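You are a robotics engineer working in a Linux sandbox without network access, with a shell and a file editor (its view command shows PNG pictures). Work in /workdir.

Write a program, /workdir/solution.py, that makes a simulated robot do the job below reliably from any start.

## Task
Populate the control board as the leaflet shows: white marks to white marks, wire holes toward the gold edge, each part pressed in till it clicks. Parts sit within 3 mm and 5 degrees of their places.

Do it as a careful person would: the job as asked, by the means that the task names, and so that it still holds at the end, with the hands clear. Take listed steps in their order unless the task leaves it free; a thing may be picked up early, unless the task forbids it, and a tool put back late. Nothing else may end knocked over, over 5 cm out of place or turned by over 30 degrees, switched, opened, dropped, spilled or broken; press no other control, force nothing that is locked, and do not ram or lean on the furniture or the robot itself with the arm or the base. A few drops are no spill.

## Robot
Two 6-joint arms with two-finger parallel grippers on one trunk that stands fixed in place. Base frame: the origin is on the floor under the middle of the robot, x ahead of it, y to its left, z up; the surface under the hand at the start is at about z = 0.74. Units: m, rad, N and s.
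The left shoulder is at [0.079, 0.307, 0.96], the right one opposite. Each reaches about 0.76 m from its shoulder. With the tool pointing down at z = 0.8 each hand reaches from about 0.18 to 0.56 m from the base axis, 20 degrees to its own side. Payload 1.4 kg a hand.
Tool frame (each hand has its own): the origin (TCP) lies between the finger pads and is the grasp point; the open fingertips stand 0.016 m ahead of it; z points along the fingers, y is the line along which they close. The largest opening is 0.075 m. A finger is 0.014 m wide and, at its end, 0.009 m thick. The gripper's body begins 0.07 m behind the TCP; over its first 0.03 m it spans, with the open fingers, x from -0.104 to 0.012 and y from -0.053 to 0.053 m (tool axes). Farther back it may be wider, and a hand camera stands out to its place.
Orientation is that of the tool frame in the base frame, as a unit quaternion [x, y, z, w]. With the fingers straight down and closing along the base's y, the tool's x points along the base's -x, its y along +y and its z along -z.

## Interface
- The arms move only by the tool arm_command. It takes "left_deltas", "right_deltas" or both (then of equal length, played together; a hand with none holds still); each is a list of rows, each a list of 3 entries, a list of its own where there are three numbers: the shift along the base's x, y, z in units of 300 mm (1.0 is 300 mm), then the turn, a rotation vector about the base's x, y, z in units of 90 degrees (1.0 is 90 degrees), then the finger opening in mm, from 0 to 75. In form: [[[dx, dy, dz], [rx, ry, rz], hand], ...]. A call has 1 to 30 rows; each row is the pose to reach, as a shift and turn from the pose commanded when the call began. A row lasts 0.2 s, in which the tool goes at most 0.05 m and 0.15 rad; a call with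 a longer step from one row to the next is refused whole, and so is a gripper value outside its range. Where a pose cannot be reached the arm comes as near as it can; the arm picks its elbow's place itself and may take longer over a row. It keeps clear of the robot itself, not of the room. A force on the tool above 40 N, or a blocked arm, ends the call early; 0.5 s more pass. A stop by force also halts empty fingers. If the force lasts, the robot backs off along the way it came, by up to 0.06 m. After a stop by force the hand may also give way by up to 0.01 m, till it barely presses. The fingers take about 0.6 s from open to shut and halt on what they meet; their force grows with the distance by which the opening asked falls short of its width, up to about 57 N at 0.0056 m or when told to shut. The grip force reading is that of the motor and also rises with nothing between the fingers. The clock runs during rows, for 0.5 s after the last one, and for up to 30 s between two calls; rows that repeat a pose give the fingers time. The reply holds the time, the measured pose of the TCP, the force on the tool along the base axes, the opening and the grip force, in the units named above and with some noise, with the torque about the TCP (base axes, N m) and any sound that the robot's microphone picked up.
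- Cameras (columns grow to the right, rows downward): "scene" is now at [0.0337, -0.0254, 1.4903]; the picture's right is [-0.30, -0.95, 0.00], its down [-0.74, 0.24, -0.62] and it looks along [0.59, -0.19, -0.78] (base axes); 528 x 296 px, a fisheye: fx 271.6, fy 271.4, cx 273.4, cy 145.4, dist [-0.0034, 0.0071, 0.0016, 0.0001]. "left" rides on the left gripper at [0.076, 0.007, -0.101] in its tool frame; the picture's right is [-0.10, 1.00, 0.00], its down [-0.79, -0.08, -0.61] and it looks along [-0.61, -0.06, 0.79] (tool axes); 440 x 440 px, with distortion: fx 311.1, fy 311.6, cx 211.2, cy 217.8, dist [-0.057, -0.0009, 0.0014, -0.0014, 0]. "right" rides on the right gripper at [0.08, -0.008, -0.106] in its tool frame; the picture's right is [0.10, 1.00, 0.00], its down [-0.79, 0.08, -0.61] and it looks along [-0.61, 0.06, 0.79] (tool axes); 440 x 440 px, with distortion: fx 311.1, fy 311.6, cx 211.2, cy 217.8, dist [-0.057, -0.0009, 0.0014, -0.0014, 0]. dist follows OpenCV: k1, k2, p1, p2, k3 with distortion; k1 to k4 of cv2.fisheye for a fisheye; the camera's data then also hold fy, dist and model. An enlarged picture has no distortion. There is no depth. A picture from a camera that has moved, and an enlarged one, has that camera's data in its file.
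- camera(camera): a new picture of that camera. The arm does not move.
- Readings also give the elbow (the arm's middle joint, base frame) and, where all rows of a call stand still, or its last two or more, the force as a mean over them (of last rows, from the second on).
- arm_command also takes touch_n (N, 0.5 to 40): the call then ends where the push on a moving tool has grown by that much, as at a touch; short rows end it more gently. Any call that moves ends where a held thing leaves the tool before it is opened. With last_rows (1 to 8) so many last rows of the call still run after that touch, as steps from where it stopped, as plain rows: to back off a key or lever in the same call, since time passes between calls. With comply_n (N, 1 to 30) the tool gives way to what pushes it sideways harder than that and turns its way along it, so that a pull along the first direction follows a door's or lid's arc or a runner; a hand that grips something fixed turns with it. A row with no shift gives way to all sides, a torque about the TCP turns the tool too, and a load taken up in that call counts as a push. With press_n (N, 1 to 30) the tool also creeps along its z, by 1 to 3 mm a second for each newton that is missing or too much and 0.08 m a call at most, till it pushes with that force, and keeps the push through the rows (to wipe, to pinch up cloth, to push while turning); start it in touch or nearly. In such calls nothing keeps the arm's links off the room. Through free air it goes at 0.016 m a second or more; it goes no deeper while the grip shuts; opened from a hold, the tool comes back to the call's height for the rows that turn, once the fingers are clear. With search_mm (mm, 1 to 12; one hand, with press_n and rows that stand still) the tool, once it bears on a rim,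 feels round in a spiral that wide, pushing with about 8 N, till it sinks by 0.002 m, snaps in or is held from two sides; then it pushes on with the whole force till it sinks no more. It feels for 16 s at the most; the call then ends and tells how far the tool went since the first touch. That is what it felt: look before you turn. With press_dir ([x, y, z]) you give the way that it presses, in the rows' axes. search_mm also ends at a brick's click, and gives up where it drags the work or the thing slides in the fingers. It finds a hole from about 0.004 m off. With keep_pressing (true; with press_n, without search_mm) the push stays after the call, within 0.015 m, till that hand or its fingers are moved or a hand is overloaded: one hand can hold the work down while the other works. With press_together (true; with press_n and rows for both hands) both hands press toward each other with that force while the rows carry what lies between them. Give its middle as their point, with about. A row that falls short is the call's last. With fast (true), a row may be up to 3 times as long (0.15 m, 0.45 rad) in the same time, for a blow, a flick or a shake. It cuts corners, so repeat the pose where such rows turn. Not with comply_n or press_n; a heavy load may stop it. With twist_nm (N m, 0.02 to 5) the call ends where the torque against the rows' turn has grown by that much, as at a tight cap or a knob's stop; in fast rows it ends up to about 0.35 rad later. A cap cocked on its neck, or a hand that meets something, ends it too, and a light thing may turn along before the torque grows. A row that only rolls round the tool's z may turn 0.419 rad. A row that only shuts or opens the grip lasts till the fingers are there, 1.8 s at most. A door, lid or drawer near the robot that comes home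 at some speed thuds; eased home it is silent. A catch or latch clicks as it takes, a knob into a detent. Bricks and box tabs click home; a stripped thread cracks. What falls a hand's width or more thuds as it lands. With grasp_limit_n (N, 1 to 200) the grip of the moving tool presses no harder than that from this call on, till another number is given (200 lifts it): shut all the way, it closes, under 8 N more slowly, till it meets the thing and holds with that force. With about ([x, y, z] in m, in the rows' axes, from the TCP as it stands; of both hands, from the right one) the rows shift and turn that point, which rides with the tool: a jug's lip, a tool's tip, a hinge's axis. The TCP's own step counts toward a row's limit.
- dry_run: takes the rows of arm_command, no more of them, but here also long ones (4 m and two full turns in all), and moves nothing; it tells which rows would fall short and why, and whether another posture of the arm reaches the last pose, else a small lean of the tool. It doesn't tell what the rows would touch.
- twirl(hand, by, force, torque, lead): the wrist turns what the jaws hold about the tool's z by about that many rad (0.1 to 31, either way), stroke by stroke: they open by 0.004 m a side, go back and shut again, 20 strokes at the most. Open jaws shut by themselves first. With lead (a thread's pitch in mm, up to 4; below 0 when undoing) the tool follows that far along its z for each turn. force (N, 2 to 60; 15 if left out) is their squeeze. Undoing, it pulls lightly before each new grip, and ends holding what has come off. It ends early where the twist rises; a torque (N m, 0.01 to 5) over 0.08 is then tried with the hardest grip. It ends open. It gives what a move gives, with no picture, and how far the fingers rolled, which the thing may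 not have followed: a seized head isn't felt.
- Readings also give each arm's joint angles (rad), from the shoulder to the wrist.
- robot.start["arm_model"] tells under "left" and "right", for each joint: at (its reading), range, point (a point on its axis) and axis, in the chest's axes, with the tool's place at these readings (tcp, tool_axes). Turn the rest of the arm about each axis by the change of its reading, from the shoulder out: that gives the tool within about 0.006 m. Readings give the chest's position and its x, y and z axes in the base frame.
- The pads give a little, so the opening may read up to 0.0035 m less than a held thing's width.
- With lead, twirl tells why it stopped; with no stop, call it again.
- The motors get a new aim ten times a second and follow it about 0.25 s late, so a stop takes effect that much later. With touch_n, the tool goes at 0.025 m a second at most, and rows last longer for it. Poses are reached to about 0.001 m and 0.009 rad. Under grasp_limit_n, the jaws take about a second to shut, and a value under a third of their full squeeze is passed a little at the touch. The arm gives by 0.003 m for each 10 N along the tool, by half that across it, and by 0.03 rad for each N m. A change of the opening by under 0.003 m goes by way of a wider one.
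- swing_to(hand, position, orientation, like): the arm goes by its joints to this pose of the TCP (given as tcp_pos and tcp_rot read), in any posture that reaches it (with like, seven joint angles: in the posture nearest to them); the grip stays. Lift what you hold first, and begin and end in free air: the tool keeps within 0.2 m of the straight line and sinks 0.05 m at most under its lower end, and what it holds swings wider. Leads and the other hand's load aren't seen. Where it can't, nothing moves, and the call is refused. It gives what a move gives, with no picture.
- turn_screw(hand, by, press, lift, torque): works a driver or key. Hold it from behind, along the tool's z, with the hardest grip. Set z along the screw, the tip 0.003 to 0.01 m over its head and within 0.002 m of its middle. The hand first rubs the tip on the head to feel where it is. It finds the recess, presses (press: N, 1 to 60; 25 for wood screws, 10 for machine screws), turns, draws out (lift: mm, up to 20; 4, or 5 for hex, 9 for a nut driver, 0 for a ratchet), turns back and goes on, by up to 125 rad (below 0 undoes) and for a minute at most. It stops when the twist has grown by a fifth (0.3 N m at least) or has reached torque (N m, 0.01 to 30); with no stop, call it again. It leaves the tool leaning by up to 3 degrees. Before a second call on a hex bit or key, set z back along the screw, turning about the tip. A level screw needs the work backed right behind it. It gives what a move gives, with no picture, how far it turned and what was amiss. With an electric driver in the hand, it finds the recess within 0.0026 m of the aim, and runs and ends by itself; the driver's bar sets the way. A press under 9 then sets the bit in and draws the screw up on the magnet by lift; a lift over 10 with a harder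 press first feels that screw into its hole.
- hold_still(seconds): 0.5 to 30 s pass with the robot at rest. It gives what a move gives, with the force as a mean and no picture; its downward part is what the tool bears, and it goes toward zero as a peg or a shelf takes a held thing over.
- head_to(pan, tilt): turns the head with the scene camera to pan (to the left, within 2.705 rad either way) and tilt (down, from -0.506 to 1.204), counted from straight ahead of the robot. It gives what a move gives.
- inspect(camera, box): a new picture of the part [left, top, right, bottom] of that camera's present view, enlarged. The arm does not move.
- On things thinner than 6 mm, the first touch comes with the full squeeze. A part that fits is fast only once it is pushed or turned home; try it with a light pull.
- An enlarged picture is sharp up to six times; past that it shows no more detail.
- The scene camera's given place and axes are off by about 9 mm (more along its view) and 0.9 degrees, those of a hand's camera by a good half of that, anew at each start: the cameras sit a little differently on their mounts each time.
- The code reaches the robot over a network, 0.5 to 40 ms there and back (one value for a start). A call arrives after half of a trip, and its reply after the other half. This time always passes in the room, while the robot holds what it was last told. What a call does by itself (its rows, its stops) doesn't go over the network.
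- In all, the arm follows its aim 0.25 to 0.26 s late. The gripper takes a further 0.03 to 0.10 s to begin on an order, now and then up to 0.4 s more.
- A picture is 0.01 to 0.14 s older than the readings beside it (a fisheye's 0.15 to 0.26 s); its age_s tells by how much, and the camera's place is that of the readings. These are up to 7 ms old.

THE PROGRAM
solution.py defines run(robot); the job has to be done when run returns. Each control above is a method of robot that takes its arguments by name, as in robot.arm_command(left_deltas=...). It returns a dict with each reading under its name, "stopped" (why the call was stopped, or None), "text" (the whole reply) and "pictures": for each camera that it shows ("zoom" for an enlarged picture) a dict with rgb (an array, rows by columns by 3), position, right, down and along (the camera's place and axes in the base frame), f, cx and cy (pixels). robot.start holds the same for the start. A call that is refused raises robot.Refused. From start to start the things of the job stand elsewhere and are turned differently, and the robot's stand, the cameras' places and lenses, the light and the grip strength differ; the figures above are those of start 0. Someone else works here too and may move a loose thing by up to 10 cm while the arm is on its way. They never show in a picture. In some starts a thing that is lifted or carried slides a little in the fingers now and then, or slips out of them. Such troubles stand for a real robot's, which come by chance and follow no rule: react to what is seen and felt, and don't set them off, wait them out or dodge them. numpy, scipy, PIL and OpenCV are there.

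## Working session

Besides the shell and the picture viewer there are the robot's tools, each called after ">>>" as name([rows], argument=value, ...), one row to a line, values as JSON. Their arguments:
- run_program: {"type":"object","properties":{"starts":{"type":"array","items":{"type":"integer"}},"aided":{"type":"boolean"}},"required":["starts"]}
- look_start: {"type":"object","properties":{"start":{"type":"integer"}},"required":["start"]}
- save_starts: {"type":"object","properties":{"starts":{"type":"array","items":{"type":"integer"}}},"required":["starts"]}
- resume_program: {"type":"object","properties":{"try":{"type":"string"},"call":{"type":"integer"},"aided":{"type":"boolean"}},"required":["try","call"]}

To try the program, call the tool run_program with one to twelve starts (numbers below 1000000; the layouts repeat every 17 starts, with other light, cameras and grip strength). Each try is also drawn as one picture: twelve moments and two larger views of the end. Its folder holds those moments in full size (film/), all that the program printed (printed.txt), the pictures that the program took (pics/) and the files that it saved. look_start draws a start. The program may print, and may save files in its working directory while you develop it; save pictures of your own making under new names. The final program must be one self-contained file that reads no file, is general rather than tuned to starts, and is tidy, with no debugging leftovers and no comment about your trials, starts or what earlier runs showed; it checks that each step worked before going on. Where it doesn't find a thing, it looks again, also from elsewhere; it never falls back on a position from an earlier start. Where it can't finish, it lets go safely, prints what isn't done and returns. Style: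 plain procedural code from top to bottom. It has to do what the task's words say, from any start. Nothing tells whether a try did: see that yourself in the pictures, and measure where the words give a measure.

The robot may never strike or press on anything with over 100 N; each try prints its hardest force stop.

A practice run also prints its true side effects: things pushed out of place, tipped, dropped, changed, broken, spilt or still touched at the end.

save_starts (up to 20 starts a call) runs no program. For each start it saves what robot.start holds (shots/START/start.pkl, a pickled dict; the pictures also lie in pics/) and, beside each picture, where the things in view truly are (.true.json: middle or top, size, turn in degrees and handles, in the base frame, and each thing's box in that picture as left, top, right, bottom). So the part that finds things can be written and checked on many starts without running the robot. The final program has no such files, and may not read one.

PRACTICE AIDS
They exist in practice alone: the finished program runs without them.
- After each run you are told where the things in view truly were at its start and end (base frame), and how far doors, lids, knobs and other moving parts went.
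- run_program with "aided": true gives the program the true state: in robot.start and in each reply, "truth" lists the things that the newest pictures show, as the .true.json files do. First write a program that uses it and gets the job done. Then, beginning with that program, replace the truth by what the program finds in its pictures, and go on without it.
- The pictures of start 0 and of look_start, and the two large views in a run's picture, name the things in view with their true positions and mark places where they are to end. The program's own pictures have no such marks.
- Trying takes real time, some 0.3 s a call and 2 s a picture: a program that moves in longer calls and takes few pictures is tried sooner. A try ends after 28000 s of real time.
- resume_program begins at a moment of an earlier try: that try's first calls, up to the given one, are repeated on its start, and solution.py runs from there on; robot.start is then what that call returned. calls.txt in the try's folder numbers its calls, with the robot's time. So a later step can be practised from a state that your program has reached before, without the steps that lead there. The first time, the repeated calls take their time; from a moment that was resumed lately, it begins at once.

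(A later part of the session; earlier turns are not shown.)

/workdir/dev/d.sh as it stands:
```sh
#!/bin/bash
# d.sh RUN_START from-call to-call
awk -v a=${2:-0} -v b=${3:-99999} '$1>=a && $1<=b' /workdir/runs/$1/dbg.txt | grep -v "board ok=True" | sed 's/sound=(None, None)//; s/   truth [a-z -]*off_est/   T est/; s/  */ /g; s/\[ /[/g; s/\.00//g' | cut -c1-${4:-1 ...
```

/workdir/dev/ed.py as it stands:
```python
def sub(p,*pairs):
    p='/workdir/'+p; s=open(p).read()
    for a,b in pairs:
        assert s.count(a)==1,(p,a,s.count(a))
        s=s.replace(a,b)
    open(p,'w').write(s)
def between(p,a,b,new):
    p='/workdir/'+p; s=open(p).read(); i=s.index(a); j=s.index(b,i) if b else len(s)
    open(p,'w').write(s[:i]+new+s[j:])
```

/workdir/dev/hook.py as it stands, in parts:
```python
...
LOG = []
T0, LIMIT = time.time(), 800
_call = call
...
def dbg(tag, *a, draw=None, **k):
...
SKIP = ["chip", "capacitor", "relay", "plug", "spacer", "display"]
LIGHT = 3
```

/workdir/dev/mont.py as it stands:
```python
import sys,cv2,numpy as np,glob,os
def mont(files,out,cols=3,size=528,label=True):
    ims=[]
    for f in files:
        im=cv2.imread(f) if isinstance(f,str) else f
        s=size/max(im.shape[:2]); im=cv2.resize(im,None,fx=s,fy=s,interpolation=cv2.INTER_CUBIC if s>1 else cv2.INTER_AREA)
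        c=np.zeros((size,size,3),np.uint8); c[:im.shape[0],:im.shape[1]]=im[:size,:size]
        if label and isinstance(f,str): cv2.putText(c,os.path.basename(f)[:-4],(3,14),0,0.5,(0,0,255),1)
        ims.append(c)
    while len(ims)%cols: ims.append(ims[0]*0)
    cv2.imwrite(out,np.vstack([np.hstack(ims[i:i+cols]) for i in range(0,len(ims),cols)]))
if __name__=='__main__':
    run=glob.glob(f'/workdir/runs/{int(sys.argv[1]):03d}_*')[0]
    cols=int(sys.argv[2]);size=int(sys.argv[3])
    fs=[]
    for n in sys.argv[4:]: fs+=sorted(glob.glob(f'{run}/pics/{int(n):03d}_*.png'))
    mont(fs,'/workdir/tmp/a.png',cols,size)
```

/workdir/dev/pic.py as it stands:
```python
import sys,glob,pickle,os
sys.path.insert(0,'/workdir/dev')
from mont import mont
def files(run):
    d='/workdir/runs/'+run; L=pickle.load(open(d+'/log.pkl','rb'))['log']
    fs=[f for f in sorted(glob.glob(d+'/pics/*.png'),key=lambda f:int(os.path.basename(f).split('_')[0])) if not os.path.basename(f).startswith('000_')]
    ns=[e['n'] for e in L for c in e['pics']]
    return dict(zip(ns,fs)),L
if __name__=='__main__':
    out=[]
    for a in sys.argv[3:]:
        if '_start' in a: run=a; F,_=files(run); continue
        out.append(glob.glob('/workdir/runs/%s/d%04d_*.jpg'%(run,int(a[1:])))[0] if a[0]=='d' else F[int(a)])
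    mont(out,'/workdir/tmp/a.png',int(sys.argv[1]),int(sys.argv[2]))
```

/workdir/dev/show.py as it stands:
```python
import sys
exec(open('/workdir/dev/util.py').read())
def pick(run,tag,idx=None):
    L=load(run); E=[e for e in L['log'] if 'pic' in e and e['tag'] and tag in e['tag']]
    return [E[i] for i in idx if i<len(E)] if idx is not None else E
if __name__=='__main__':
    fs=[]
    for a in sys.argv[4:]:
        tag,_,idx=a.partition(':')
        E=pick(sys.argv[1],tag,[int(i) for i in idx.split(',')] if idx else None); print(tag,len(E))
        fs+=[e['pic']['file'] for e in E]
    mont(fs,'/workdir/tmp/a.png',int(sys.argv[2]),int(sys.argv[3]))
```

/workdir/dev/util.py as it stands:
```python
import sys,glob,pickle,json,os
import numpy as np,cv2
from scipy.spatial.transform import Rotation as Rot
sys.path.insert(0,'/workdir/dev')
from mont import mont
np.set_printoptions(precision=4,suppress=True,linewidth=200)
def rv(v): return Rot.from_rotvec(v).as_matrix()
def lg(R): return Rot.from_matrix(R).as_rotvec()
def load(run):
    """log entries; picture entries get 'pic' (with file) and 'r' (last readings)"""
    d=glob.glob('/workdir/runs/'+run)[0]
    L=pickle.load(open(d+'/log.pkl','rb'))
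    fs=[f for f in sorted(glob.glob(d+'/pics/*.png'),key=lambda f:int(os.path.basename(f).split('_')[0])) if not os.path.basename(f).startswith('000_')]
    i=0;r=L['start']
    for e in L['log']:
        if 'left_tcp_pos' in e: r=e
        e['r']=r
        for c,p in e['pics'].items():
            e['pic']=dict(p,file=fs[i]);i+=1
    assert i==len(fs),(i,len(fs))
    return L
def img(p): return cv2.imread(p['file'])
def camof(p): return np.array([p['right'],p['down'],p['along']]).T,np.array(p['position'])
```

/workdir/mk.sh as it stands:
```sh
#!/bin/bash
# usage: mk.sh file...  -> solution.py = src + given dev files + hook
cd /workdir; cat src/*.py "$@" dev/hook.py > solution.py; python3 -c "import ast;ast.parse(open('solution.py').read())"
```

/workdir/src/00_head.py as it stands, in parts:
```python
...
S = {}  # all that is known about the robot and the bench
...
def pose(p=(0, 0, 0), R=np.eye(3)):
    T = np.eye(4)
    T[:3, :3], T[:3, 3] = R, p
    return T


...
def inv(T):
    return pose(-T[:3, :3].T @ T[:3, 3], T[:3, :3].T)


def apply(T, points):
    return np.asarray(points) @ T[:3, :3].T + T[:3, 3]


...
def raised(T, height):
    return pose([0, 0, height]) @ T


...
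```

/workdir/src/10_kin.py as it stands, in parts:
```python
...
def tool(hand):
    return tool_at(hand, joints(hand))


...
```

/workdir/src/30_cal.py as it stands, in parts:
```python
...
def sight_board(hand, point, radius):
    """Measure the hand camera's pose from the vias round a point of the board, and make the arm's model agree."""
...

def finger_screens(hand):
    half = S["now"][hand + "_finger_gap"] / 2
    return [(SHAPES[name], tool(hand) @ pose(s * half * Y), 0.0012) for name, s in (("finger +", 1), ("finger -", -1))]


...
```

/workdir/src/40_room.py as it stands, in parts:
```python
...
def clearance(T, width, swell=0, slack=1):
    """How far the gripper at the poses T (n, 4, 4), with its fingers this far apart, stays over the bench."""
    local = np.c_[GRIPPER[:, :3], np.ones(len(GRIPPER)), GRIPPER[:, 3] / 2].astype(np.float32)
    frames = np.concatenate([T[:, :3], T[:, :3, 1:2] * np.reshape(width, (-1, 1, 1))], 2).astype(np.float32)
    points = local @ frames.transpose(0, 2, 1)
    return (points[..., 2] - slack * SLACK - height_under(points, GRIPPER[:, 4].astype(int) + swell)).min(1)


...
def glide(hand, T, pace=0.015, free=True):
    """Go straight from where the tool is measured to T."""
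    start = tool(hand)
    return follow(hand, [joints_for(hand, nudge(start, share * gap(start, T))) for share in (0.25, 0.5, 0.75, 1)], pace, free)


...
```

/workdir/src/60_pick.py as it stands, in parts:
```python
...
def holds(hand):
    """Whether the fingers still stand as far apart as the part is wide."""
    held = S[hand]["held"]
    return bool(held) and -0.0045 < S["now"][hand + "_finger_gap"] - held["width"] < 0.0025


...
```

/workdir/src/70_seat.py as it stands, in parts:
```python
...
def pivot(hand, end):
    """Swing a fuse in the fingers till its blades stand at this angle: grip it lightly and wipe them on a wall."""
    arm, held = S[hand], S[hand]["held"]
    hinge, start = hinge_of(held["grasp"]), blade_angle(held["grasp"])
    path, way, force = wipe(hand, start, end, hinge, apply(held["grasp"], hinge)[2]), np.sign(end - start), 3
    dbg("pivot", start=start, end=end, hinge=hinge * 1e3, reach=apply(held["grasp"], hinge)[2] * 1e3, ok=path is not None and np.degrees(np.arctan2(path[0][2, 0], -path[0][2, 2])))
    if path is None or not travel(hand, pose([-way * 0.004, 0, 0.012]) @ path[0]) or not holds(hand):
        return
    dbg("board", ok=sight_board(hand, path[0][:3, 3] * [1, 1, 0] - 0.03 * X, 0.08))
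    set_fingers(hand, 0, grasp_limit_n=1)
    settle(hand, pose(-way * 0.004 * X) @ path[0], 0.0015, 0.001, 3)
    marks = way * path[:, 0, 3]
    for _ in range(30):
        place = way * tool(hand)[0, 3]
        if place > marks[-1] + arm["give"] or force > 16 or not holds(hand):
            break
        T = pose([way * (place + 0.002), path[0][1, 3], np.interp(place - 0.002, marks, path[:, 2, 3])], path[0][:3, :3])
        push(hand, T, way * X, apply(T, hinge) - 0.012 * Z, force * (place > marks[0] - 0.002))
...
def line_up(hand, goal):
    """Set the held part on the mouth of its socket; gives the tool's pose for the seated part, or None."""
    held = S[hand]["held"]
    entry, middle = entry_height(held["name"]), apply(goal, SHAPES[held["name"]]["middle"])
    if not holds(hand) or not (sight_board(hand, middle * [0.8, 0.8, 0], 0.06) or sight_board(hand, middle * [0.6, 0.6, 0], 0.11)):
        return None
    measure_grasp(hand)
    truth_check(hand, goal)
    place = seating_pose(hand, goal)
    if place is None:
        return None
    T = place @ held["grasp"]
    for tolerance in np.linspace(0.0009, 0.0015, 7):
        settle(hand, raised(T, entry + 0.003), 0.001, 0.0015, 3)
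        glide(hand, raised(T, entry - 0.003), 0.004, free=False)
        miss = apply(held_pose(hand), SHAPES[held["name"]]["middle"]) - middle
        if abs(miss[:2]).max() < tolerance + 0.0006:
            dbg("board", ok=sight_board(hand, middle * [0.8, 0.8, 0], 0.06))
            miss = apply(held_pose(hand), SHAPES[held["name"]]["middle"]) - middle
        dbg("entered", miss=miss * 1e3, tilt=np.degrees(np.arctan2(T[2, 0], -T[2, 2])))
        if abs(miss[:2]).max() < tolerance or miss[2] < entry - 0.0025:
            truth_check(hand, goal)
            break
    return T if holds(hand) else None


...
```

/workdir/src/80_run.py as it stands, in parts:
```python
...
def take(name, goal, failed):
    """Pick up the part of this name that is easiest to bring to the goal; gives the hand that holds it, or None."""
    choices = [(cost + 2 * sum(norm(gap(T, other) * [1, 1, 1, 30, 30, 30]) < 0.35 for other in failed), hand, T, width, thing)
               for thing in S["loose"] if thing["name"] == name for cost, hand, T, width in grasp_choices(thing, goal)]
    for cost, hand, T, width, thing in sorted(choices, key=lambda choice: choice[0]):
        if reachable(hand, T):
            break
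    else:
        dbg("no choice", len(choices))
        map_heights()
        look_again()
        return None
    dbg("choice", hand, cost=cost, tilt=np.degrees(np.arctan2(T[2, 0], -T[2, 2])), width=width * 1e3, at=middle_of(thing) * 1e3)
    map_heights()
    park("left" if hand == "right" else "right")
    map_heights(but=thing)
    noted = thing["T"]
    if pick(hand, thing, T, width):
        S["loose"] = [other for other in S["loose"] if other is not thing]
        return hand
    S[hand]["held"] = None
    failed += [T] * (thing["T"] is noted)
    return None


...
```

```bash
cd /workdir && cat > tmp/q.py <<'E'
exec(open('/workdir/dev/vis.py').read())
for run in sorted(glob.glob('/workdir/runs/02[123]_*')):
    try: d=pickle.load(open(run+'/log.pkl','rb')); S.update(pickle.loads(d['S']))
    except Exception as e: continue
    print(run[-12:],[(t['name'][:4],np.round(t['T'][:2,3]*1e3).tolist(),round(np.degrees(np.arctan2(t['T'][1,0],t['T'][0,0]))),round(float(t.get('score',0)),2)) for t in S['fixed'] if 'rack' in t['name']])
d=pickle.load(open('/workdir/runs/023_start7/log.pkl','rb')); S.update(pickle.loads(d['S'])); L=d['log']
for n in (201,213,223):
    e=L[n-1]; S['now']=e; S['right'].update(e['arms']['right']); T=tool('right')
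    print(np.round(T[:3,3]*1e3), np.round(apply(inv(T),[[0.024,-0.21,0]])*1e3), clearance(T[None],np.array([0.0246]),0,0))
E
python3 tmp/q.py
```

```text
s/021_start0 [('fuse', [-65.0, -281.0], 0, 0.9), ('capa', [40.0, -281.0], 0, 0.84)]
/021_start11 [('fuse', [-65.0, -280.0], 0, 0.9), ('capa', [40.0, -280.0], 0, 0.83)]
s/021_start3 [('fuse', [-64.0, -280.0], 0, 0.9), ('capa', [41.0, -280.0], 0, 0.85)]
s/021_start7 [('fuse', [-64.0, -280.0], 0, 0.89), ('capa', [41.0, -280.0], 0, 0.83)]
s/022_start0 [('fuse', [-65.0, -281.0], 0, 0.89), ('capa', [40.0, -281.0], 0, 0.84)]
/022_start10 [('fuse', [-65.0, -281.0], 0, 0.89), ('capa', [40.0, -281.0], 0, 0.85)]
/022_start13 [('fuse', [-65.0, -281.0], 0, 0.9), ('capa', [40.0, -281.0], 0, 0.83)]
s/022_start7 [('fuse', [-64.0, -280.0], 0, 0.89), ('capa', [41.0, -280.0], 0, 0.83)]
/023_start10 [('fuse', [-65.0, -281.0], 0, 0.89), ('capa', [40.0, -281.0], 0, 0.85)]
/023_start11 [('fuse', [-65.0, -280.0], 0, 0.9), ('capa', [40.0, -280.0], 0, 0.83)]
/023_start13 [('fuse', [-65.0, -280.0], 0, 0.9), ('capa', [40.0, -281.0], 0, 0.83)]
s/023_start7 [('fuse', [-65.0, -281.0], 0, 0.89), ('capa', [41.0, -281.0], 0, 0.84)]
[  -1. -199.   11.] [[-22. -18.   6.]] [-0.0017]
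[  -5. -198.   13.] [[-25. -21.   6.]] [0.0005]
[  -1. -197.    3.] [[-20. -20.  -2.]] [-0.0098]
```

View /workdir/tmp/a.png

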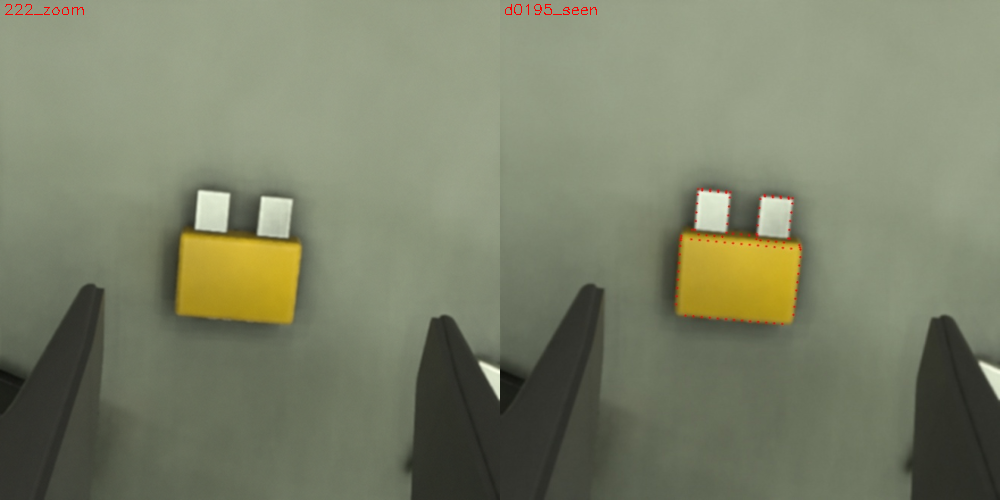

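```bash
cd /workdir && python3 - <<'E'
exec(open('dev/ed.py').read())
sub('src/30_cal.py',('def finger_screens','''def sight_near(hand, point):
    """Sight the board close to a point, or farther inward if too few vias show there."""
    return any(sight_board(hand, point * [share, share, 0], radius) for share, radius in ((0.8, 0.06), (0.6, 0.11), (0.3, 0.08)))


def finger_screens'''))
sub('src/70_seat.py',('''pose([-way * 0.004, 0, 0.012]) @ path[0]) or not holds(hand):
        return
    dbg("board", ok=sight_board(hand, path[0][:3, 3] * [1, 1, 0] - 0.03 * X, 0.08))
''','''raised(path[0], 0.035)) or not holds(hand):
        return
    dbg("board", ok=sight_near(hand, path[0][:3, 3] * 0.7))
    glide(hand, pose([-way * 0.004, 0, 0.01]) @ path[0])
'''),
('not (sight_board(hand, middle * [0.8, 0.8, 0], 0.06) or sight_board(hand, middle * [0.6, 0.6, 0], 0.11))','not sight_near(hand, middle)'))
sub('src/80_run.py',('cost + 2 * sum(','cost + 3.5 * sum('))
sub('dev/hook.py',('time.time(), 800','time.time(), 900'),('LIGHT = 3\n',''))
E
./mk.sh
```

```text
(no output)
```

>>> run_program(starts=[7,10,11,13], aided=true)

```text
start 7: the program ran to its end; ended at 206 s after 103 calls; force stops 0; side effects: cb fuse0 is still touched; picture: runs/025_start7/film.png
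truly, at the start (base frame, m): long chip middle [0.458, 0.326, 0.745], turned -180.0 degrees; short chip middle [0.536, 0.28, 0.745], turned 95.0 degrees; round blue capacitor middle [0.48, -0.26, 0.767], turned -144.0 degrees; round blue capacitor middle [0.48, -0.31, 0.767], turned -144.0 degrees; round blue capacitor middle [0.48, -0.36, 0.767], turned -144.0 degrees; orange plug-in relay middle [0.323, 0.016, 0.755], turned -62.0 degrees; orange plug-in relay middle [0.634, -0.124, 0.755], turned 95.0 degrees; black plug-in relay middle [0.392, 0.227, 0.755], turned -178.0 degrees; yellow plug-in fuse middle [0.429, -0.23, 0.743], turned 110.0 degrees; purple plug-in fuse middle [0.574, -0.1, 0.743], turned 107.0 degrees; green terminal plug middle [0.576, -0.337, 0.751], turned -158.0 degrees; display module middle [0.601, 0.038, 0.745], turned -68.0 degrees; control board middle [0.44, -0.03, 0.763], turned -90.0 degrees
truly, at the end (base frame, m): long chip middle [0.458, 0.326, 0.745], turned -180.0 degrees; short chip middle [0.536, 0.28, 0.745], turned 95.0 degrees; round blue capacitor middle [0.48, -0.26, 0.767], turned -144.0 degrees; round blue capacitor middle [0.48, -0.31, 0.767], turned -144.0 degrees; black plug-in relay middle [0.448, 0.183, 0.755], turned 3.0 degrees; orange plug-in relay middle [0.323, 0.016, 0.755], turned -62.0 degrees; orange plug-in relay middle [0.634, -0.124, 0.755], turned 95.0 degrees; black plug-in relay middle [0.392, 0.227, 0.755], turned -178.0 degrees; red plug-in fuse middle [0.428, -0.128, 0.779], turned 90.0 degrees; yellow plug-in fuse middle [0.429, -0.23, 0.743], turned 110.0 degrees; purple plug-in fuse middle [0.574, -0.1, 0.743], turned 107.0 degrees; green terminal plug middle [0.576, -0.337, 0.751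], turned -158.0 degrees; white spacer middle [0.625, -0.311, 0.754], turned -178.0 degrees; display module middle [0.601, 0.038, 0.745], turned -68.0 degrees; control board middle [0.44, -0.03, 0.763], turned -90.0 degrees; leaflet middle [0.814, 0.002, 0.873], turned -86.0 degrees
Not done: red fuse

start 10: the program ran to its end; ended at 298 s after 181 calls; force stops 0; side effects: cb fuse1 is still touched; picture: runs/025_start10/film.png
truly, at the start (base frame, m): long chip middle [0.42, 0.369, 0.745], turned 167.0 degrees; short chip middle [0.358, 0.446, 0.745], turned -83.0 degrees; round blue capacitor middle [0.48, -0.16, 0.767], turned -144.0 degrees; round blue capacitor middle [0.48, -0.21, 0.767], turned -144.0 degrees; round blue capacitor middle [0.48, -0.26, 0.767], turned -144.0 degrees; black plug-in relay middle [0.543, 0.367, 0.755], turned 35.0 degrees; orange plug-in relay middle [0.32, 0.144, 0.755], turned 29.0 degrees; orange plug-in relay middle [0.574, 0.068, 0.755], turned -37.0 degrees; black plug-in relay middle [0.46, 0.311, 0.755], turned 154.0 degrees; red plug-in fuse middle [0.338, -0.246, 0.743], turned 157.0 degrees; yellow plug-in fuse middle [0.544, -0.166, 0.743], turned 15.0 degrees; green terminal plug middle [0.343, -0.317, 0.751], turned 101.0 degrees; white spacer middle [0.553, -0.086, 0.754], turned -7.0 degrees; white spacer middle [0.59, -0.046, 0.754], turned -18.0 degrees; display module middle [0.575, 0.214, 0.745], turned 61.0 degrees
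truly, at the end (base frame, m): long chip middle [0.42, 0.369, 0.745], turned 167.0 degrees; short chip middle [0.358, 0.446, 0.745], turned -83.0 degrees; round blue capacitor middle [0.48, -0.16, 0.767], turned -144.0 degrees; round blue capacitor middle [0.48, -0.21, 0.767], turned -144.0 degrees; black plug-in relay middle [0.543, 0.367, 0.755], turned 35.0 degrees; orange plug-in relay middle [0.32, 0.144, 0.755], turned 29.0 degrees; orange plug-in relay middle [0.574, 0.068, 0.755], turned -37.0 degrees; black plug-in relay middle [0.46, 0.311, 0.755], turned 154.0 degrees; red plug-in fuse middle [0.428, -0.029, 0.767], turned 90.0 degrees; yellow plug-in fuse middle [0.449, -0.028, 0.784], turned 90.0 degrees; white spacer middle [0.553, -0.086, 0.754], turned -7.0 degrees; display module middle [0.575, 0.214, 0.745], turned 61.0 degrees; control board middle [0.44, 0.07, 0.763], turned -90.0 degrees; leaflet middle [0.795, 0.022, 0.873], turned -95.0 degrees
Not done: yellow fuse

start 11: the program ran to its end; ended at 197 s after 111 calls; force stops 0; side effects: cb fuse0 is still touched; picture: runs/025_start11/film.png
truly, at the start (base frame, m): long chip middle [0.268, 0.201, 0.745], turned 104.0 degrees; short chip middle [0.28, 0.27, 0.745], turned -79.0 degrees; round blue capacitor middle [0.38, -0.21, 0.767], turned -144.0 degrees; round blue capacitor middle [0.38, -0.26, 0.767], turned -144.0 degrees; round blue capacitor middle [0.38, -0.31, 0.767], turned -144.0 degrees; black plug-in relay middle [0.344, 0.378, 0.755], turned -21.0 degrees; orange plug-in relay middle [0.317, 0.432, 0.755], turned -5.0 degrees; orange plug-in relay middle [0.574, 0.266, 0.755], turned -5.0 degrees; black plug-in relay middle [0.338, 0.3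, 0.755], turned 179.0 degrees; red plug-in fuse middle [0.437, -0.364, 0.743], turned -27.0 degrees; yellow plug-in fuse middle [0.484, -0.01, 0.743], turned -8.0 degrees; purple plug-in fuse middle [0.537, -0.075, 0.743], turned 175.0 degrees; green terminal plug middle [0.228, -0.171, 0.751], turned -165.0 degrees; grey terminal plug middle [0.53, -0.241, 0.751], turned -9.0 degrees; white spacer middle [0.547, 0.076, 0.754], turned -113.0 degrees; white spacer middle [0.383, 0.216, 0.754], turned -28.0 degrees
truly, at the end (base frame, m): long chip middle [0.268, 0.201, 0.745], turned 104.0 degrees; short chip middle [0.28, 0.27, 0.745], turned -79.0 degrees; round blue capacitor middle [0.38, -0.21, 0.767], turned -144.0 degrees; round blue capacitor middle [0.38, -0.26, 0.767], turned -144.0 degrees; black plug-in relay middle [0.344, 0.378, 0.755], turned -21.0 degrees; orange plug-in relay middle [0.317, 0.432, 0.755], turned -5.0 degrees; orange plug-in relay middle [0.574, 0.266, 0.755], turned -5.0 degrees; black plug-in relay middle [0.338, 0.3, 0.755], turned 179.0 degrees; red plug-in fuse middle [0.318, -0.077, 0.774], turned 90.0 degrees; yellow plug-in fuse middle [0.484, -0.01, 0.743], turned -8.0 degrees; purple plug-in fuse middle [0.537, -0.075, 0.743], turned 175.0 degrees; green terminal plug middle [0.228, -0.171, 0.751], turned -165.0 degrees; grey terminal plug middle [0.53, -0.241, 0.751], turned -9.0 degrees; white spacer middle [0.547, 0.076, 0.754], turned -113.0 degrees; white spacer middle [0.383, 0.216, 0.754], turned -28.0 degrees; display module middle [0.512, 0.279, 0.745], turned 91.0 degrees
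Not done: red fuse

start 13: the program ran to its end; ended at 553 s after 394 calls; force stops 0; side effects: cb fuse2 is still touched; picture: runs/025_start13/film.png
truly, at the start (base frame, m): long chip middle [0.323, 0.312, 0.745], turned 54.0 degrees; short chip middle [0.313, 0.431, 0.745], turned 53.0 degrees; round blue capacitor middle [0.43, -0.11, 0.767], turned -144.0 degrees; round blue capacitor middle [0.43, -0.16, 0.767], turned -144.0 degrees; round blue capacitor middle [0.43, -0.21, 0.767], turned -144.0 degrees; black plug-in relay middle [0.455, 0.488, 0.755], turned 19.0 degrees; orange plug-in relay middle [0.572, 0.291, 0.755], turned -82.0 degrees; orange plug-in relay middle [0.562, 0.175, 0.755], turned 151.0 degrees; black plug-in relay middle [0.271, 0.298, 0.755], turned -73.0 degrees; red plug-in fuse middle [0.605, -0.178, 0.743], turned 22.0 degrees; yellow plug-in fuse middle [0.505, 0.144, 0.743], turned -115.0 degrees; purple plug-in fuse middle [0.588, 0.065, 0.743], turned -110.0 degrees; green terminal plug middle [0.488, -0.053, 0.751], turned -1.0 degrees; grey terminal plug middle [0.373, -0.126, 0.751], turned -108.0 degrees; white spacer middle [0.566, 0.111, 0.754], turned -15.0 degrees; white spacer middle [0.255, -0.011, 0.754], turned 147.0 degrees
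truly, at the end (base frame, m): long chip middle [0.323, 0.312, 0.745], turned 54.0 degrees; round blue capacitor middle [0.43, -0.11, 0.767], turned -144.0 degrees; round blue capacitor middle [0.43, -0.16, 0.767], turned -144.0 degrees; round blue capacitor middle [0.43, -0.21, 0.767], turned -144.0 degrees; orange plug-in relay middle [0.574, 0.29, 0.755], turned -83.0 degrees; orange plug-in relay middle [0.562, 0.175, 0.755], turned 151.0 degrees; black plug-in relay middle [0.271, 0.298, 0.755], turned -73.0 degrees; red plug-in fuse middle [0.394, 0.024, 0.758], turned 91.0 degrees; yellow plug-in fuse middle [0.351, 0.021, 0.767], turned 89.0 degrees; purple plug-in fuse middle [0.322, 0.024, 0.785], turned 90.0 degrees; grey terminal plug middle [0.373, -0.126, 0.751], turned -108.0 degrees; white spacer middle [0.255, -0.011, 0.754], turned 147.0 degrees; control board middle [0.39, 0.12, 0.763], turned -90.0 degrees
Not done: purple fuse
```

```bash
cd /workdir && for s in 7 11; do echo "--- $s"; dev/d.sh 025_start$s 60 500 170; done; echo --- 10;  dev/d.sh 025_start10 60 500 170 | grep -v wipe
```

```text
--- 7
60 choice right cost=4.40 tilt=-30.01 width=19 at=[186.5 -193.7 -13. ]
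63 seen red fuse score=0.86 shift=[0.6 -0.7 0.6] yaw=-0.67
65 down miss=[-3.6 11.3 1.9 -2.3 -0.4 2.2] height=0.60 spare=10
66 shut gap=17.70 width=19
69 layover cost=4.20 at=[-28.7 -425. -13. ] lean=0
71 set down miss=[1. 2.3 -0.5 -0.4 0.7 1.2]
74 choice right cost=1 tilt=15 width=19 at=[-20. -420. -13.]
77 seen red fuse score=0.89 shift=[0.3 1.3 -0.1] yaw=-0.04
79 down miss=[-3.3 -5.9 -6. 1.4 -0.2 2. ] height=0.60 spare=10
80 shut gap=17.50 width=19
81 pivot start=75 end=20 hinge=[0.2 0. 13.5] reach=15.13 ok=-50
88 wipe force=3 miss=[-1.1 0.8 0.3] past=-14.18 felt=[0. 0.4 -0.4]
89 wipe force=3 miss=[-3.5 0.8 -0.9] past=-8.72 felt=[2.7 0.5 -1.3]
90 wipe force=3 miss=[-0.8 0.8 -0.3] past=-5.88 felt=[4.1 0.7 -0.9]
91 wipe force=3 miss=[-1.7 0.2 0.2] past=-2.19 felt=[4. -0.1 -0.6]
92 wipe force=3 miss=[-3.8 0.7 -1. ] past=3.63 felt=[1.2 0. 0. ]
93 wipe force=3 miss=[-6.1 0.3 -2.8] past=11.77 felt=[1.6 0.9 -1.1]
98 grasp score=0.83 change=[4. -441. 6.3 -4.9 0.2 1.6]
98 pivoted angle=-5.27 give=6.72 tool=-49.22 hinge=[-3.2 0. 12.9]
99 T est=[2.5 2.6 -1.1] off_goal=[73. -93. 24.] yaw=90 tilt=53
102 grasp score=0.94 change=[1.2 -403.4 -0.1 0.3 0. 0.5]
103 T est=[1.7 0.1 -2.9] off_goal=[-0. 1. 12.] yaw=90 tilt=2
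--- 11
60 choice right cost=1 tilt=15 width=19 at=[97.2 -383.7 -13. ]
63 seen red fuse score=0.90 shift=[-0.9 0.2 -1.2] yaw=0.43
65 down miss=[8.2 7.3 1.7 -2.6 1.3 -0.1] height=0.61 spare=10
66 shut gap=17.50 width=19
67 pivot start=75 end=20 hinge=[-0.6 0. 13.4] reach=14.51 ok=-50
73 wipe force=3 miss=[0.6 0.5 -0.5] past=-14.22 felt=[0.9 0.5 -1. ]
74 wipe force=3 miss=[0.7 -0.7 -0. ] past=-12.89 felt=[0.4 0.1 -0.9]
75 wipe force=3 miss=[-2. -1.2 -1.6] past=-8.87 felt=[3. 0.2 -0.3]
76 wipe force=3 miss=[0.2 -0.3 -0. ] past=-7.09 felt=[4.5 1.4 -2.5]
77 wipe force=3 miss=[-0.6 -1.4 -1.2] past=-4.51 felt=[2.9 0.3 -1.6]
78 wipe force=3 miss=[-0.1 -0.5 -0.8] past=-2.37 felt=[2.3 -1.3 -1.3]
79 wipe force=3 miss=[-0.8 -0.8 -1.1] past=0.46 felt=[3.2 2. -1.3]
80 wipe force=3 miss=[-1.3 -1.1 -1.5] past=3.77 felt=[2.8 1.4 -0.5]
81 wipe force=3 miss=[-1.6 -1. -1.2] past=7.41 felt=[3.4 1.4 0. ]
86 grasp score=0.80 change=[-1.8 52.4 0.8 -4.7 0.2 4.1]
86 pivoted angle=23 give=8.01 tool=-48.99 hinge=[-6. 0. 13.9]
87 T est=[-0.3 1.6 0.3] off_goal=[78. -96. 24.] yaw=90 tilt=31
90 grasp score=0.80 change=[-2.5 -615.7 -1.9 -8.4 -1. -6.4]
91 T est=[-5.4 1.5 -9.6] off_goal=[-1. 0. 16.] yaw=90 tilt=5
94 entered miss=[0.5 1.9 5.6] tilt=12.27
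97 entered miss=[-0.8 -0.3 3.7] tilt=12.27
98 T est=[-10.2 1.3 -4.7] off_goal=[-11. 1. -1.] yaw=89 tilt=30
99 pressed force=5 miss=[2.4 -3.1 0.1 -0.1 -0.4 -0.5] felt=[-0.9 -1.9 6.1]
100 pressed force=12 miss=[1.5 -6.4 2.6 0.6 -0.6 -1.9] felt=[-0.6 -0.8 12.3]
101 pressed force=19 miss=[2.5 -6.4 6.5 1.2 -0.8 -3.1] felt=[-0.5 -0.8 18.9]
102 pressed force=26 miss=[2.6 -12.6 8.1 2.9 -1.4 -6.9] felt=[0.2 1.2 23.4]
103 eased miss=[7.3 3.4 3.7 0. -1.5 -2.6] felt=[0.8 -0.2 1.2]
106 wiggle travel=7.67
107 T est=[-12.2 2. -2. ] off_goal=[-12. 1. -4.] yaw=90 tilt=48
110 grasp score=0.82 change=[-0.7 773.7 0.3 11.1 1. 3.9]
111 T est=[0.3 0.5 -0.6] off_goal=[-10. 2. 7.] yaw=90 tilt=48
--- 10
60 choice right cost=4.95 tilt=-15.01 width=19 at=[-102.7 -316.8 -13. ]
64 seen red fuse score=0.88 shift=[-1.6 -0.4 -0.5] yaw=-0.17
66 down miss=[-2. -2.8 1.2 0.2 0.7 -0.1] height=0.61 spare=6
67 shut gap=17.60 width=19
69 layover cost=4.05 at=[-8.7 -425. -13. ] lean=0
71 set down miss=[2.9 10.3 3.1 -2.6 1.5 0.4]
74 choice right cost=1 tilt=15 width=19 at=[0. -420. -13.]
77 seen red fuse score=0.91 shift=[-2.3 1.5 -0.2] yaw=0.65
79 down miss=[-0.6 -1.2 4.7 -0.2 -0. 1.2] height=0.60 spare=10
80 shut gap=17.60 width=19
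81 pivot start=75 end=20 hinge=[-0.6 0. 13.2] reach=14.42 ok=-50
85 board ok=False
99 grasp score=0.77 change=[3. 186.5 -4.5 -1.4 -0.1 3. ]
99 pivoted angle=30.69 give=8.87 tool=-49.87 hinge=[-4.4 0. 13.6]
100 T est=[1.2 1.4 0.2] off_goal=[78. -96. 24.] yaw=90 tilt=22
103 grasp score=0.88 change=[1.4 -92.7 2. 0.3 -0. -0.5]
104 T est=[1.6 0.2 -1.7] off_goal=[4. -1. 18.] yaw=90 tilt=3
109 entered miss=[-1.6 1.3 7.1] tilt=-25.38
112 entered miss=[2.3 0.5 8.2] tilt=-25.38
115 entered miss=[-0.6 -0.1 7. ] tilt=-25.38
116 T est=[1.6 0.1 -1. ] off_goal=[1. 0. 6.] yaw=90 tilt=5
117 pressed force=5 miss=[1.9 4.1 -1.6 -1.3 -0.3 4.1] felt=[-1.8 -0.5 8. ]
118 ! snap None []
118 pressed force=12 miss=[-1.9 10.6 1.8 -2.8 -0.6 -0.6] felt=[-1.8 -0.5 13.8]
119 eased miss=[-0.9 1.7 -3. -0.6 -0.5 1.5] felt=[-1.3 -0.2 2.4]
122 T est=[-0. 0. 0.] off_goal=[-0. 0. 0.] yaw=90 tilt=1
122 ===== yellow fuse
123 choice right cost=1.14 tilt=15 width=19 at=[104.2 -236.1 -13. ]
126 seen yellow fuse score=0.90 shift=[0.7 0.7 -0.2] yaw=1.32
128 down miss=[10.4 -2.7 1. 0.2 1.4 2.4] height=0.59 spare=10
129 shut gap=17.50 width=19
130 pivot start=75 end=20 hinge=[-1.3 0. 13.1] reach=14.17 ok=-50
134 board ok=False
153 grasp score=0.82 change=[-2.1 -692.6 6.1 -5.6 -0. 1.5]
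153 pivoted angle=-19.68 give=10 tool=-47.16 hinge=[-4. 0. 12.3]
154 T est=[5. 0.7 0.5] off_goal=[62. -99. 17.] yaw=90 tilt=80
154 pivot start=-19.68 end=20 hinge=[-4. 0. 12.3] reach=16.77 ok=-5
180 grasp score=0.77 change=[-0.3 -601.3 0.3 6.3 -0.1 -12.5]
180 pivoted angle=-14.45 give=0 tool=-4.67 hinge=[4.3 0. 5.1]
181 T est=[19. -1.9 -14.2] off_goal=[9. -98. 18.] yaw=90 tilt=48
181 pivot start=-14.45 end=20 hinge=[4.3 0. 5.1] reach=10.82 ok=False
181 pivot start=-14.45 end=20 hinge=[4.3 0. 5.1] reach=10.82 ok=False
```

```bash
cd /workdir && dev/d.sh 025_start10 85 99 170;  dev/d.sh 025_start10 130 181 170 | grep wipe | cut -c1-80 | head -32; python3 dev/pic.py 4 470 025_start7 d98 d102 025_start11 d86 d90 d110 025_start10 d99 d103 d153
```

```text
85 board ok=False
90 wipe force=3 miss=[-1.1 -0.5 0.5] past=-12.95 felt=[1.9 1.8 -1.5]
91 wipe force=3 miss=[-4.3 0.1 -1.8] past=-6.67 felt=[4.8 0.9 -0.8]
92 wipe force=3 miss=[-2.1 0.1 -0.6] past=-2.61 felt=[5.5 1.9 -2.2]
93 wipe force=3 miss=[-2.7 -0.3 -1.3] past=2.05 felt=[3.8 0.5 -0.3]
94 wipe force=3 miss=[-2.7 -0.6 -0.9] past=6.73 felt=[3.8 1.8 -0.7]
99 grasp score=0.77 change=[3. 186.5 -4.5 -1.4 -0.1 3. ]
99 pivoted angle=30.69 give=8.87 tool=-49.87 hinge=[-4.4 0. 13.6]
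140 wipe force=3 miss=[-0.3 2.1 0.8] past=-15.20 felt=[0.2 -0.9 -0.1]
141 wipe force=4 miss=[1.3 1.5 1.7] past=-14.48 felt=[1.6 1. -0.8]
142 wipe force=4 miss=[0.4 0.1 2. ] past=-12.90 felt=[2.8 2.3 -1.1]
143 wipe force=4 miss=[-4. 1. 0.8] past=-6.88 felt=[3.9 1.5 0.8]
144 wipe force=4 miss=[-0.1 1. 0.2] past=-4.73 felt=[3.3 0.2 0.4]
145 wipe force=5 miss=[1.2 1.3 -0.1] past=-3.94 felt=[6.9 1.2 -0.9]
146 wipe force=5 miss=[-4.3 0.9 -0.7] past=2.37 felt=[4.1 -0.2 1.5]
147 wipe force=5 miss=[-4.1 0.7 0.2] past=8.45 felt=[3.9 1.3 1.4]
148 wipe force=5 miss=[-13.1 -0.1 -6.8] past=23.58 felt=[1.5 0.4 1.3]
161 wipe force=3 miss=[-1. -0. 1.] past=-13.94 felt=[-3.4 -2.7 2.2]
162 wipe force=4 miss=[-1.9 0.1 0.9] past=-13.80 felt=[-3.4 -1.6 1. ]
163 wipe force=5 miss=[-2. 0.1 0.9] past=-13.80 felt=[-3.9 -3. 1.6]
164 wipe force=6 miss=[-2. 0.1 0.9] past=-13.80 felt=[-4.3 -1.4 1.8]
165 wipe force=7 miss=[-2. 0.1 0.9] past=-13.80 felt=[-2.7 -2.3 0.6]
166 wipe force=8 miss=[-1.8 0.2 1.1] past=-13.55 felt=[-3.9 -2. 0.8]
167 wipe force=9 miss=[-2.5 -0.1 0.7] past=-14.09 felt=[-3.5 -1.8 2.1]
168 wipe force=10 miss=[-1.5 0.2 1.1] past=-13.55 felt=[-1.2 -0.3 1.7]
169 wipe force=11 miss=[-2. 0.2 1.1] past=-13.59 felt=[-2.7 -2.2 2.2]
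170 wipe force=12 miss=[-2. 0.2 1.1] past=-13.59 felt=[-2.4 -1.5 1.5]
171 wipe force=13 miss=[-2. 0.2 1.1] past=-13.59 felt=[-3.4 -1.8 1.8]
172 wipe force=14 miss=[-2. 0.2 1.1] past=-13.59 felt=[-2.3 -1.5 1.6]
173 wipe force=15 miss=[-2. 0.2 1.1] past=-13.59 felt=[-2.4 -2.4 2.6]
174 wipe force=16 miss=[-2. 0.2 1.1] past=-13.59 felt=[-2.3 -2.1 1.3]
175 wipe force=17 miss=[-1.5 0.6 1.6] past=-13.09 felt=[-3.1 -2.3 1.9]
```

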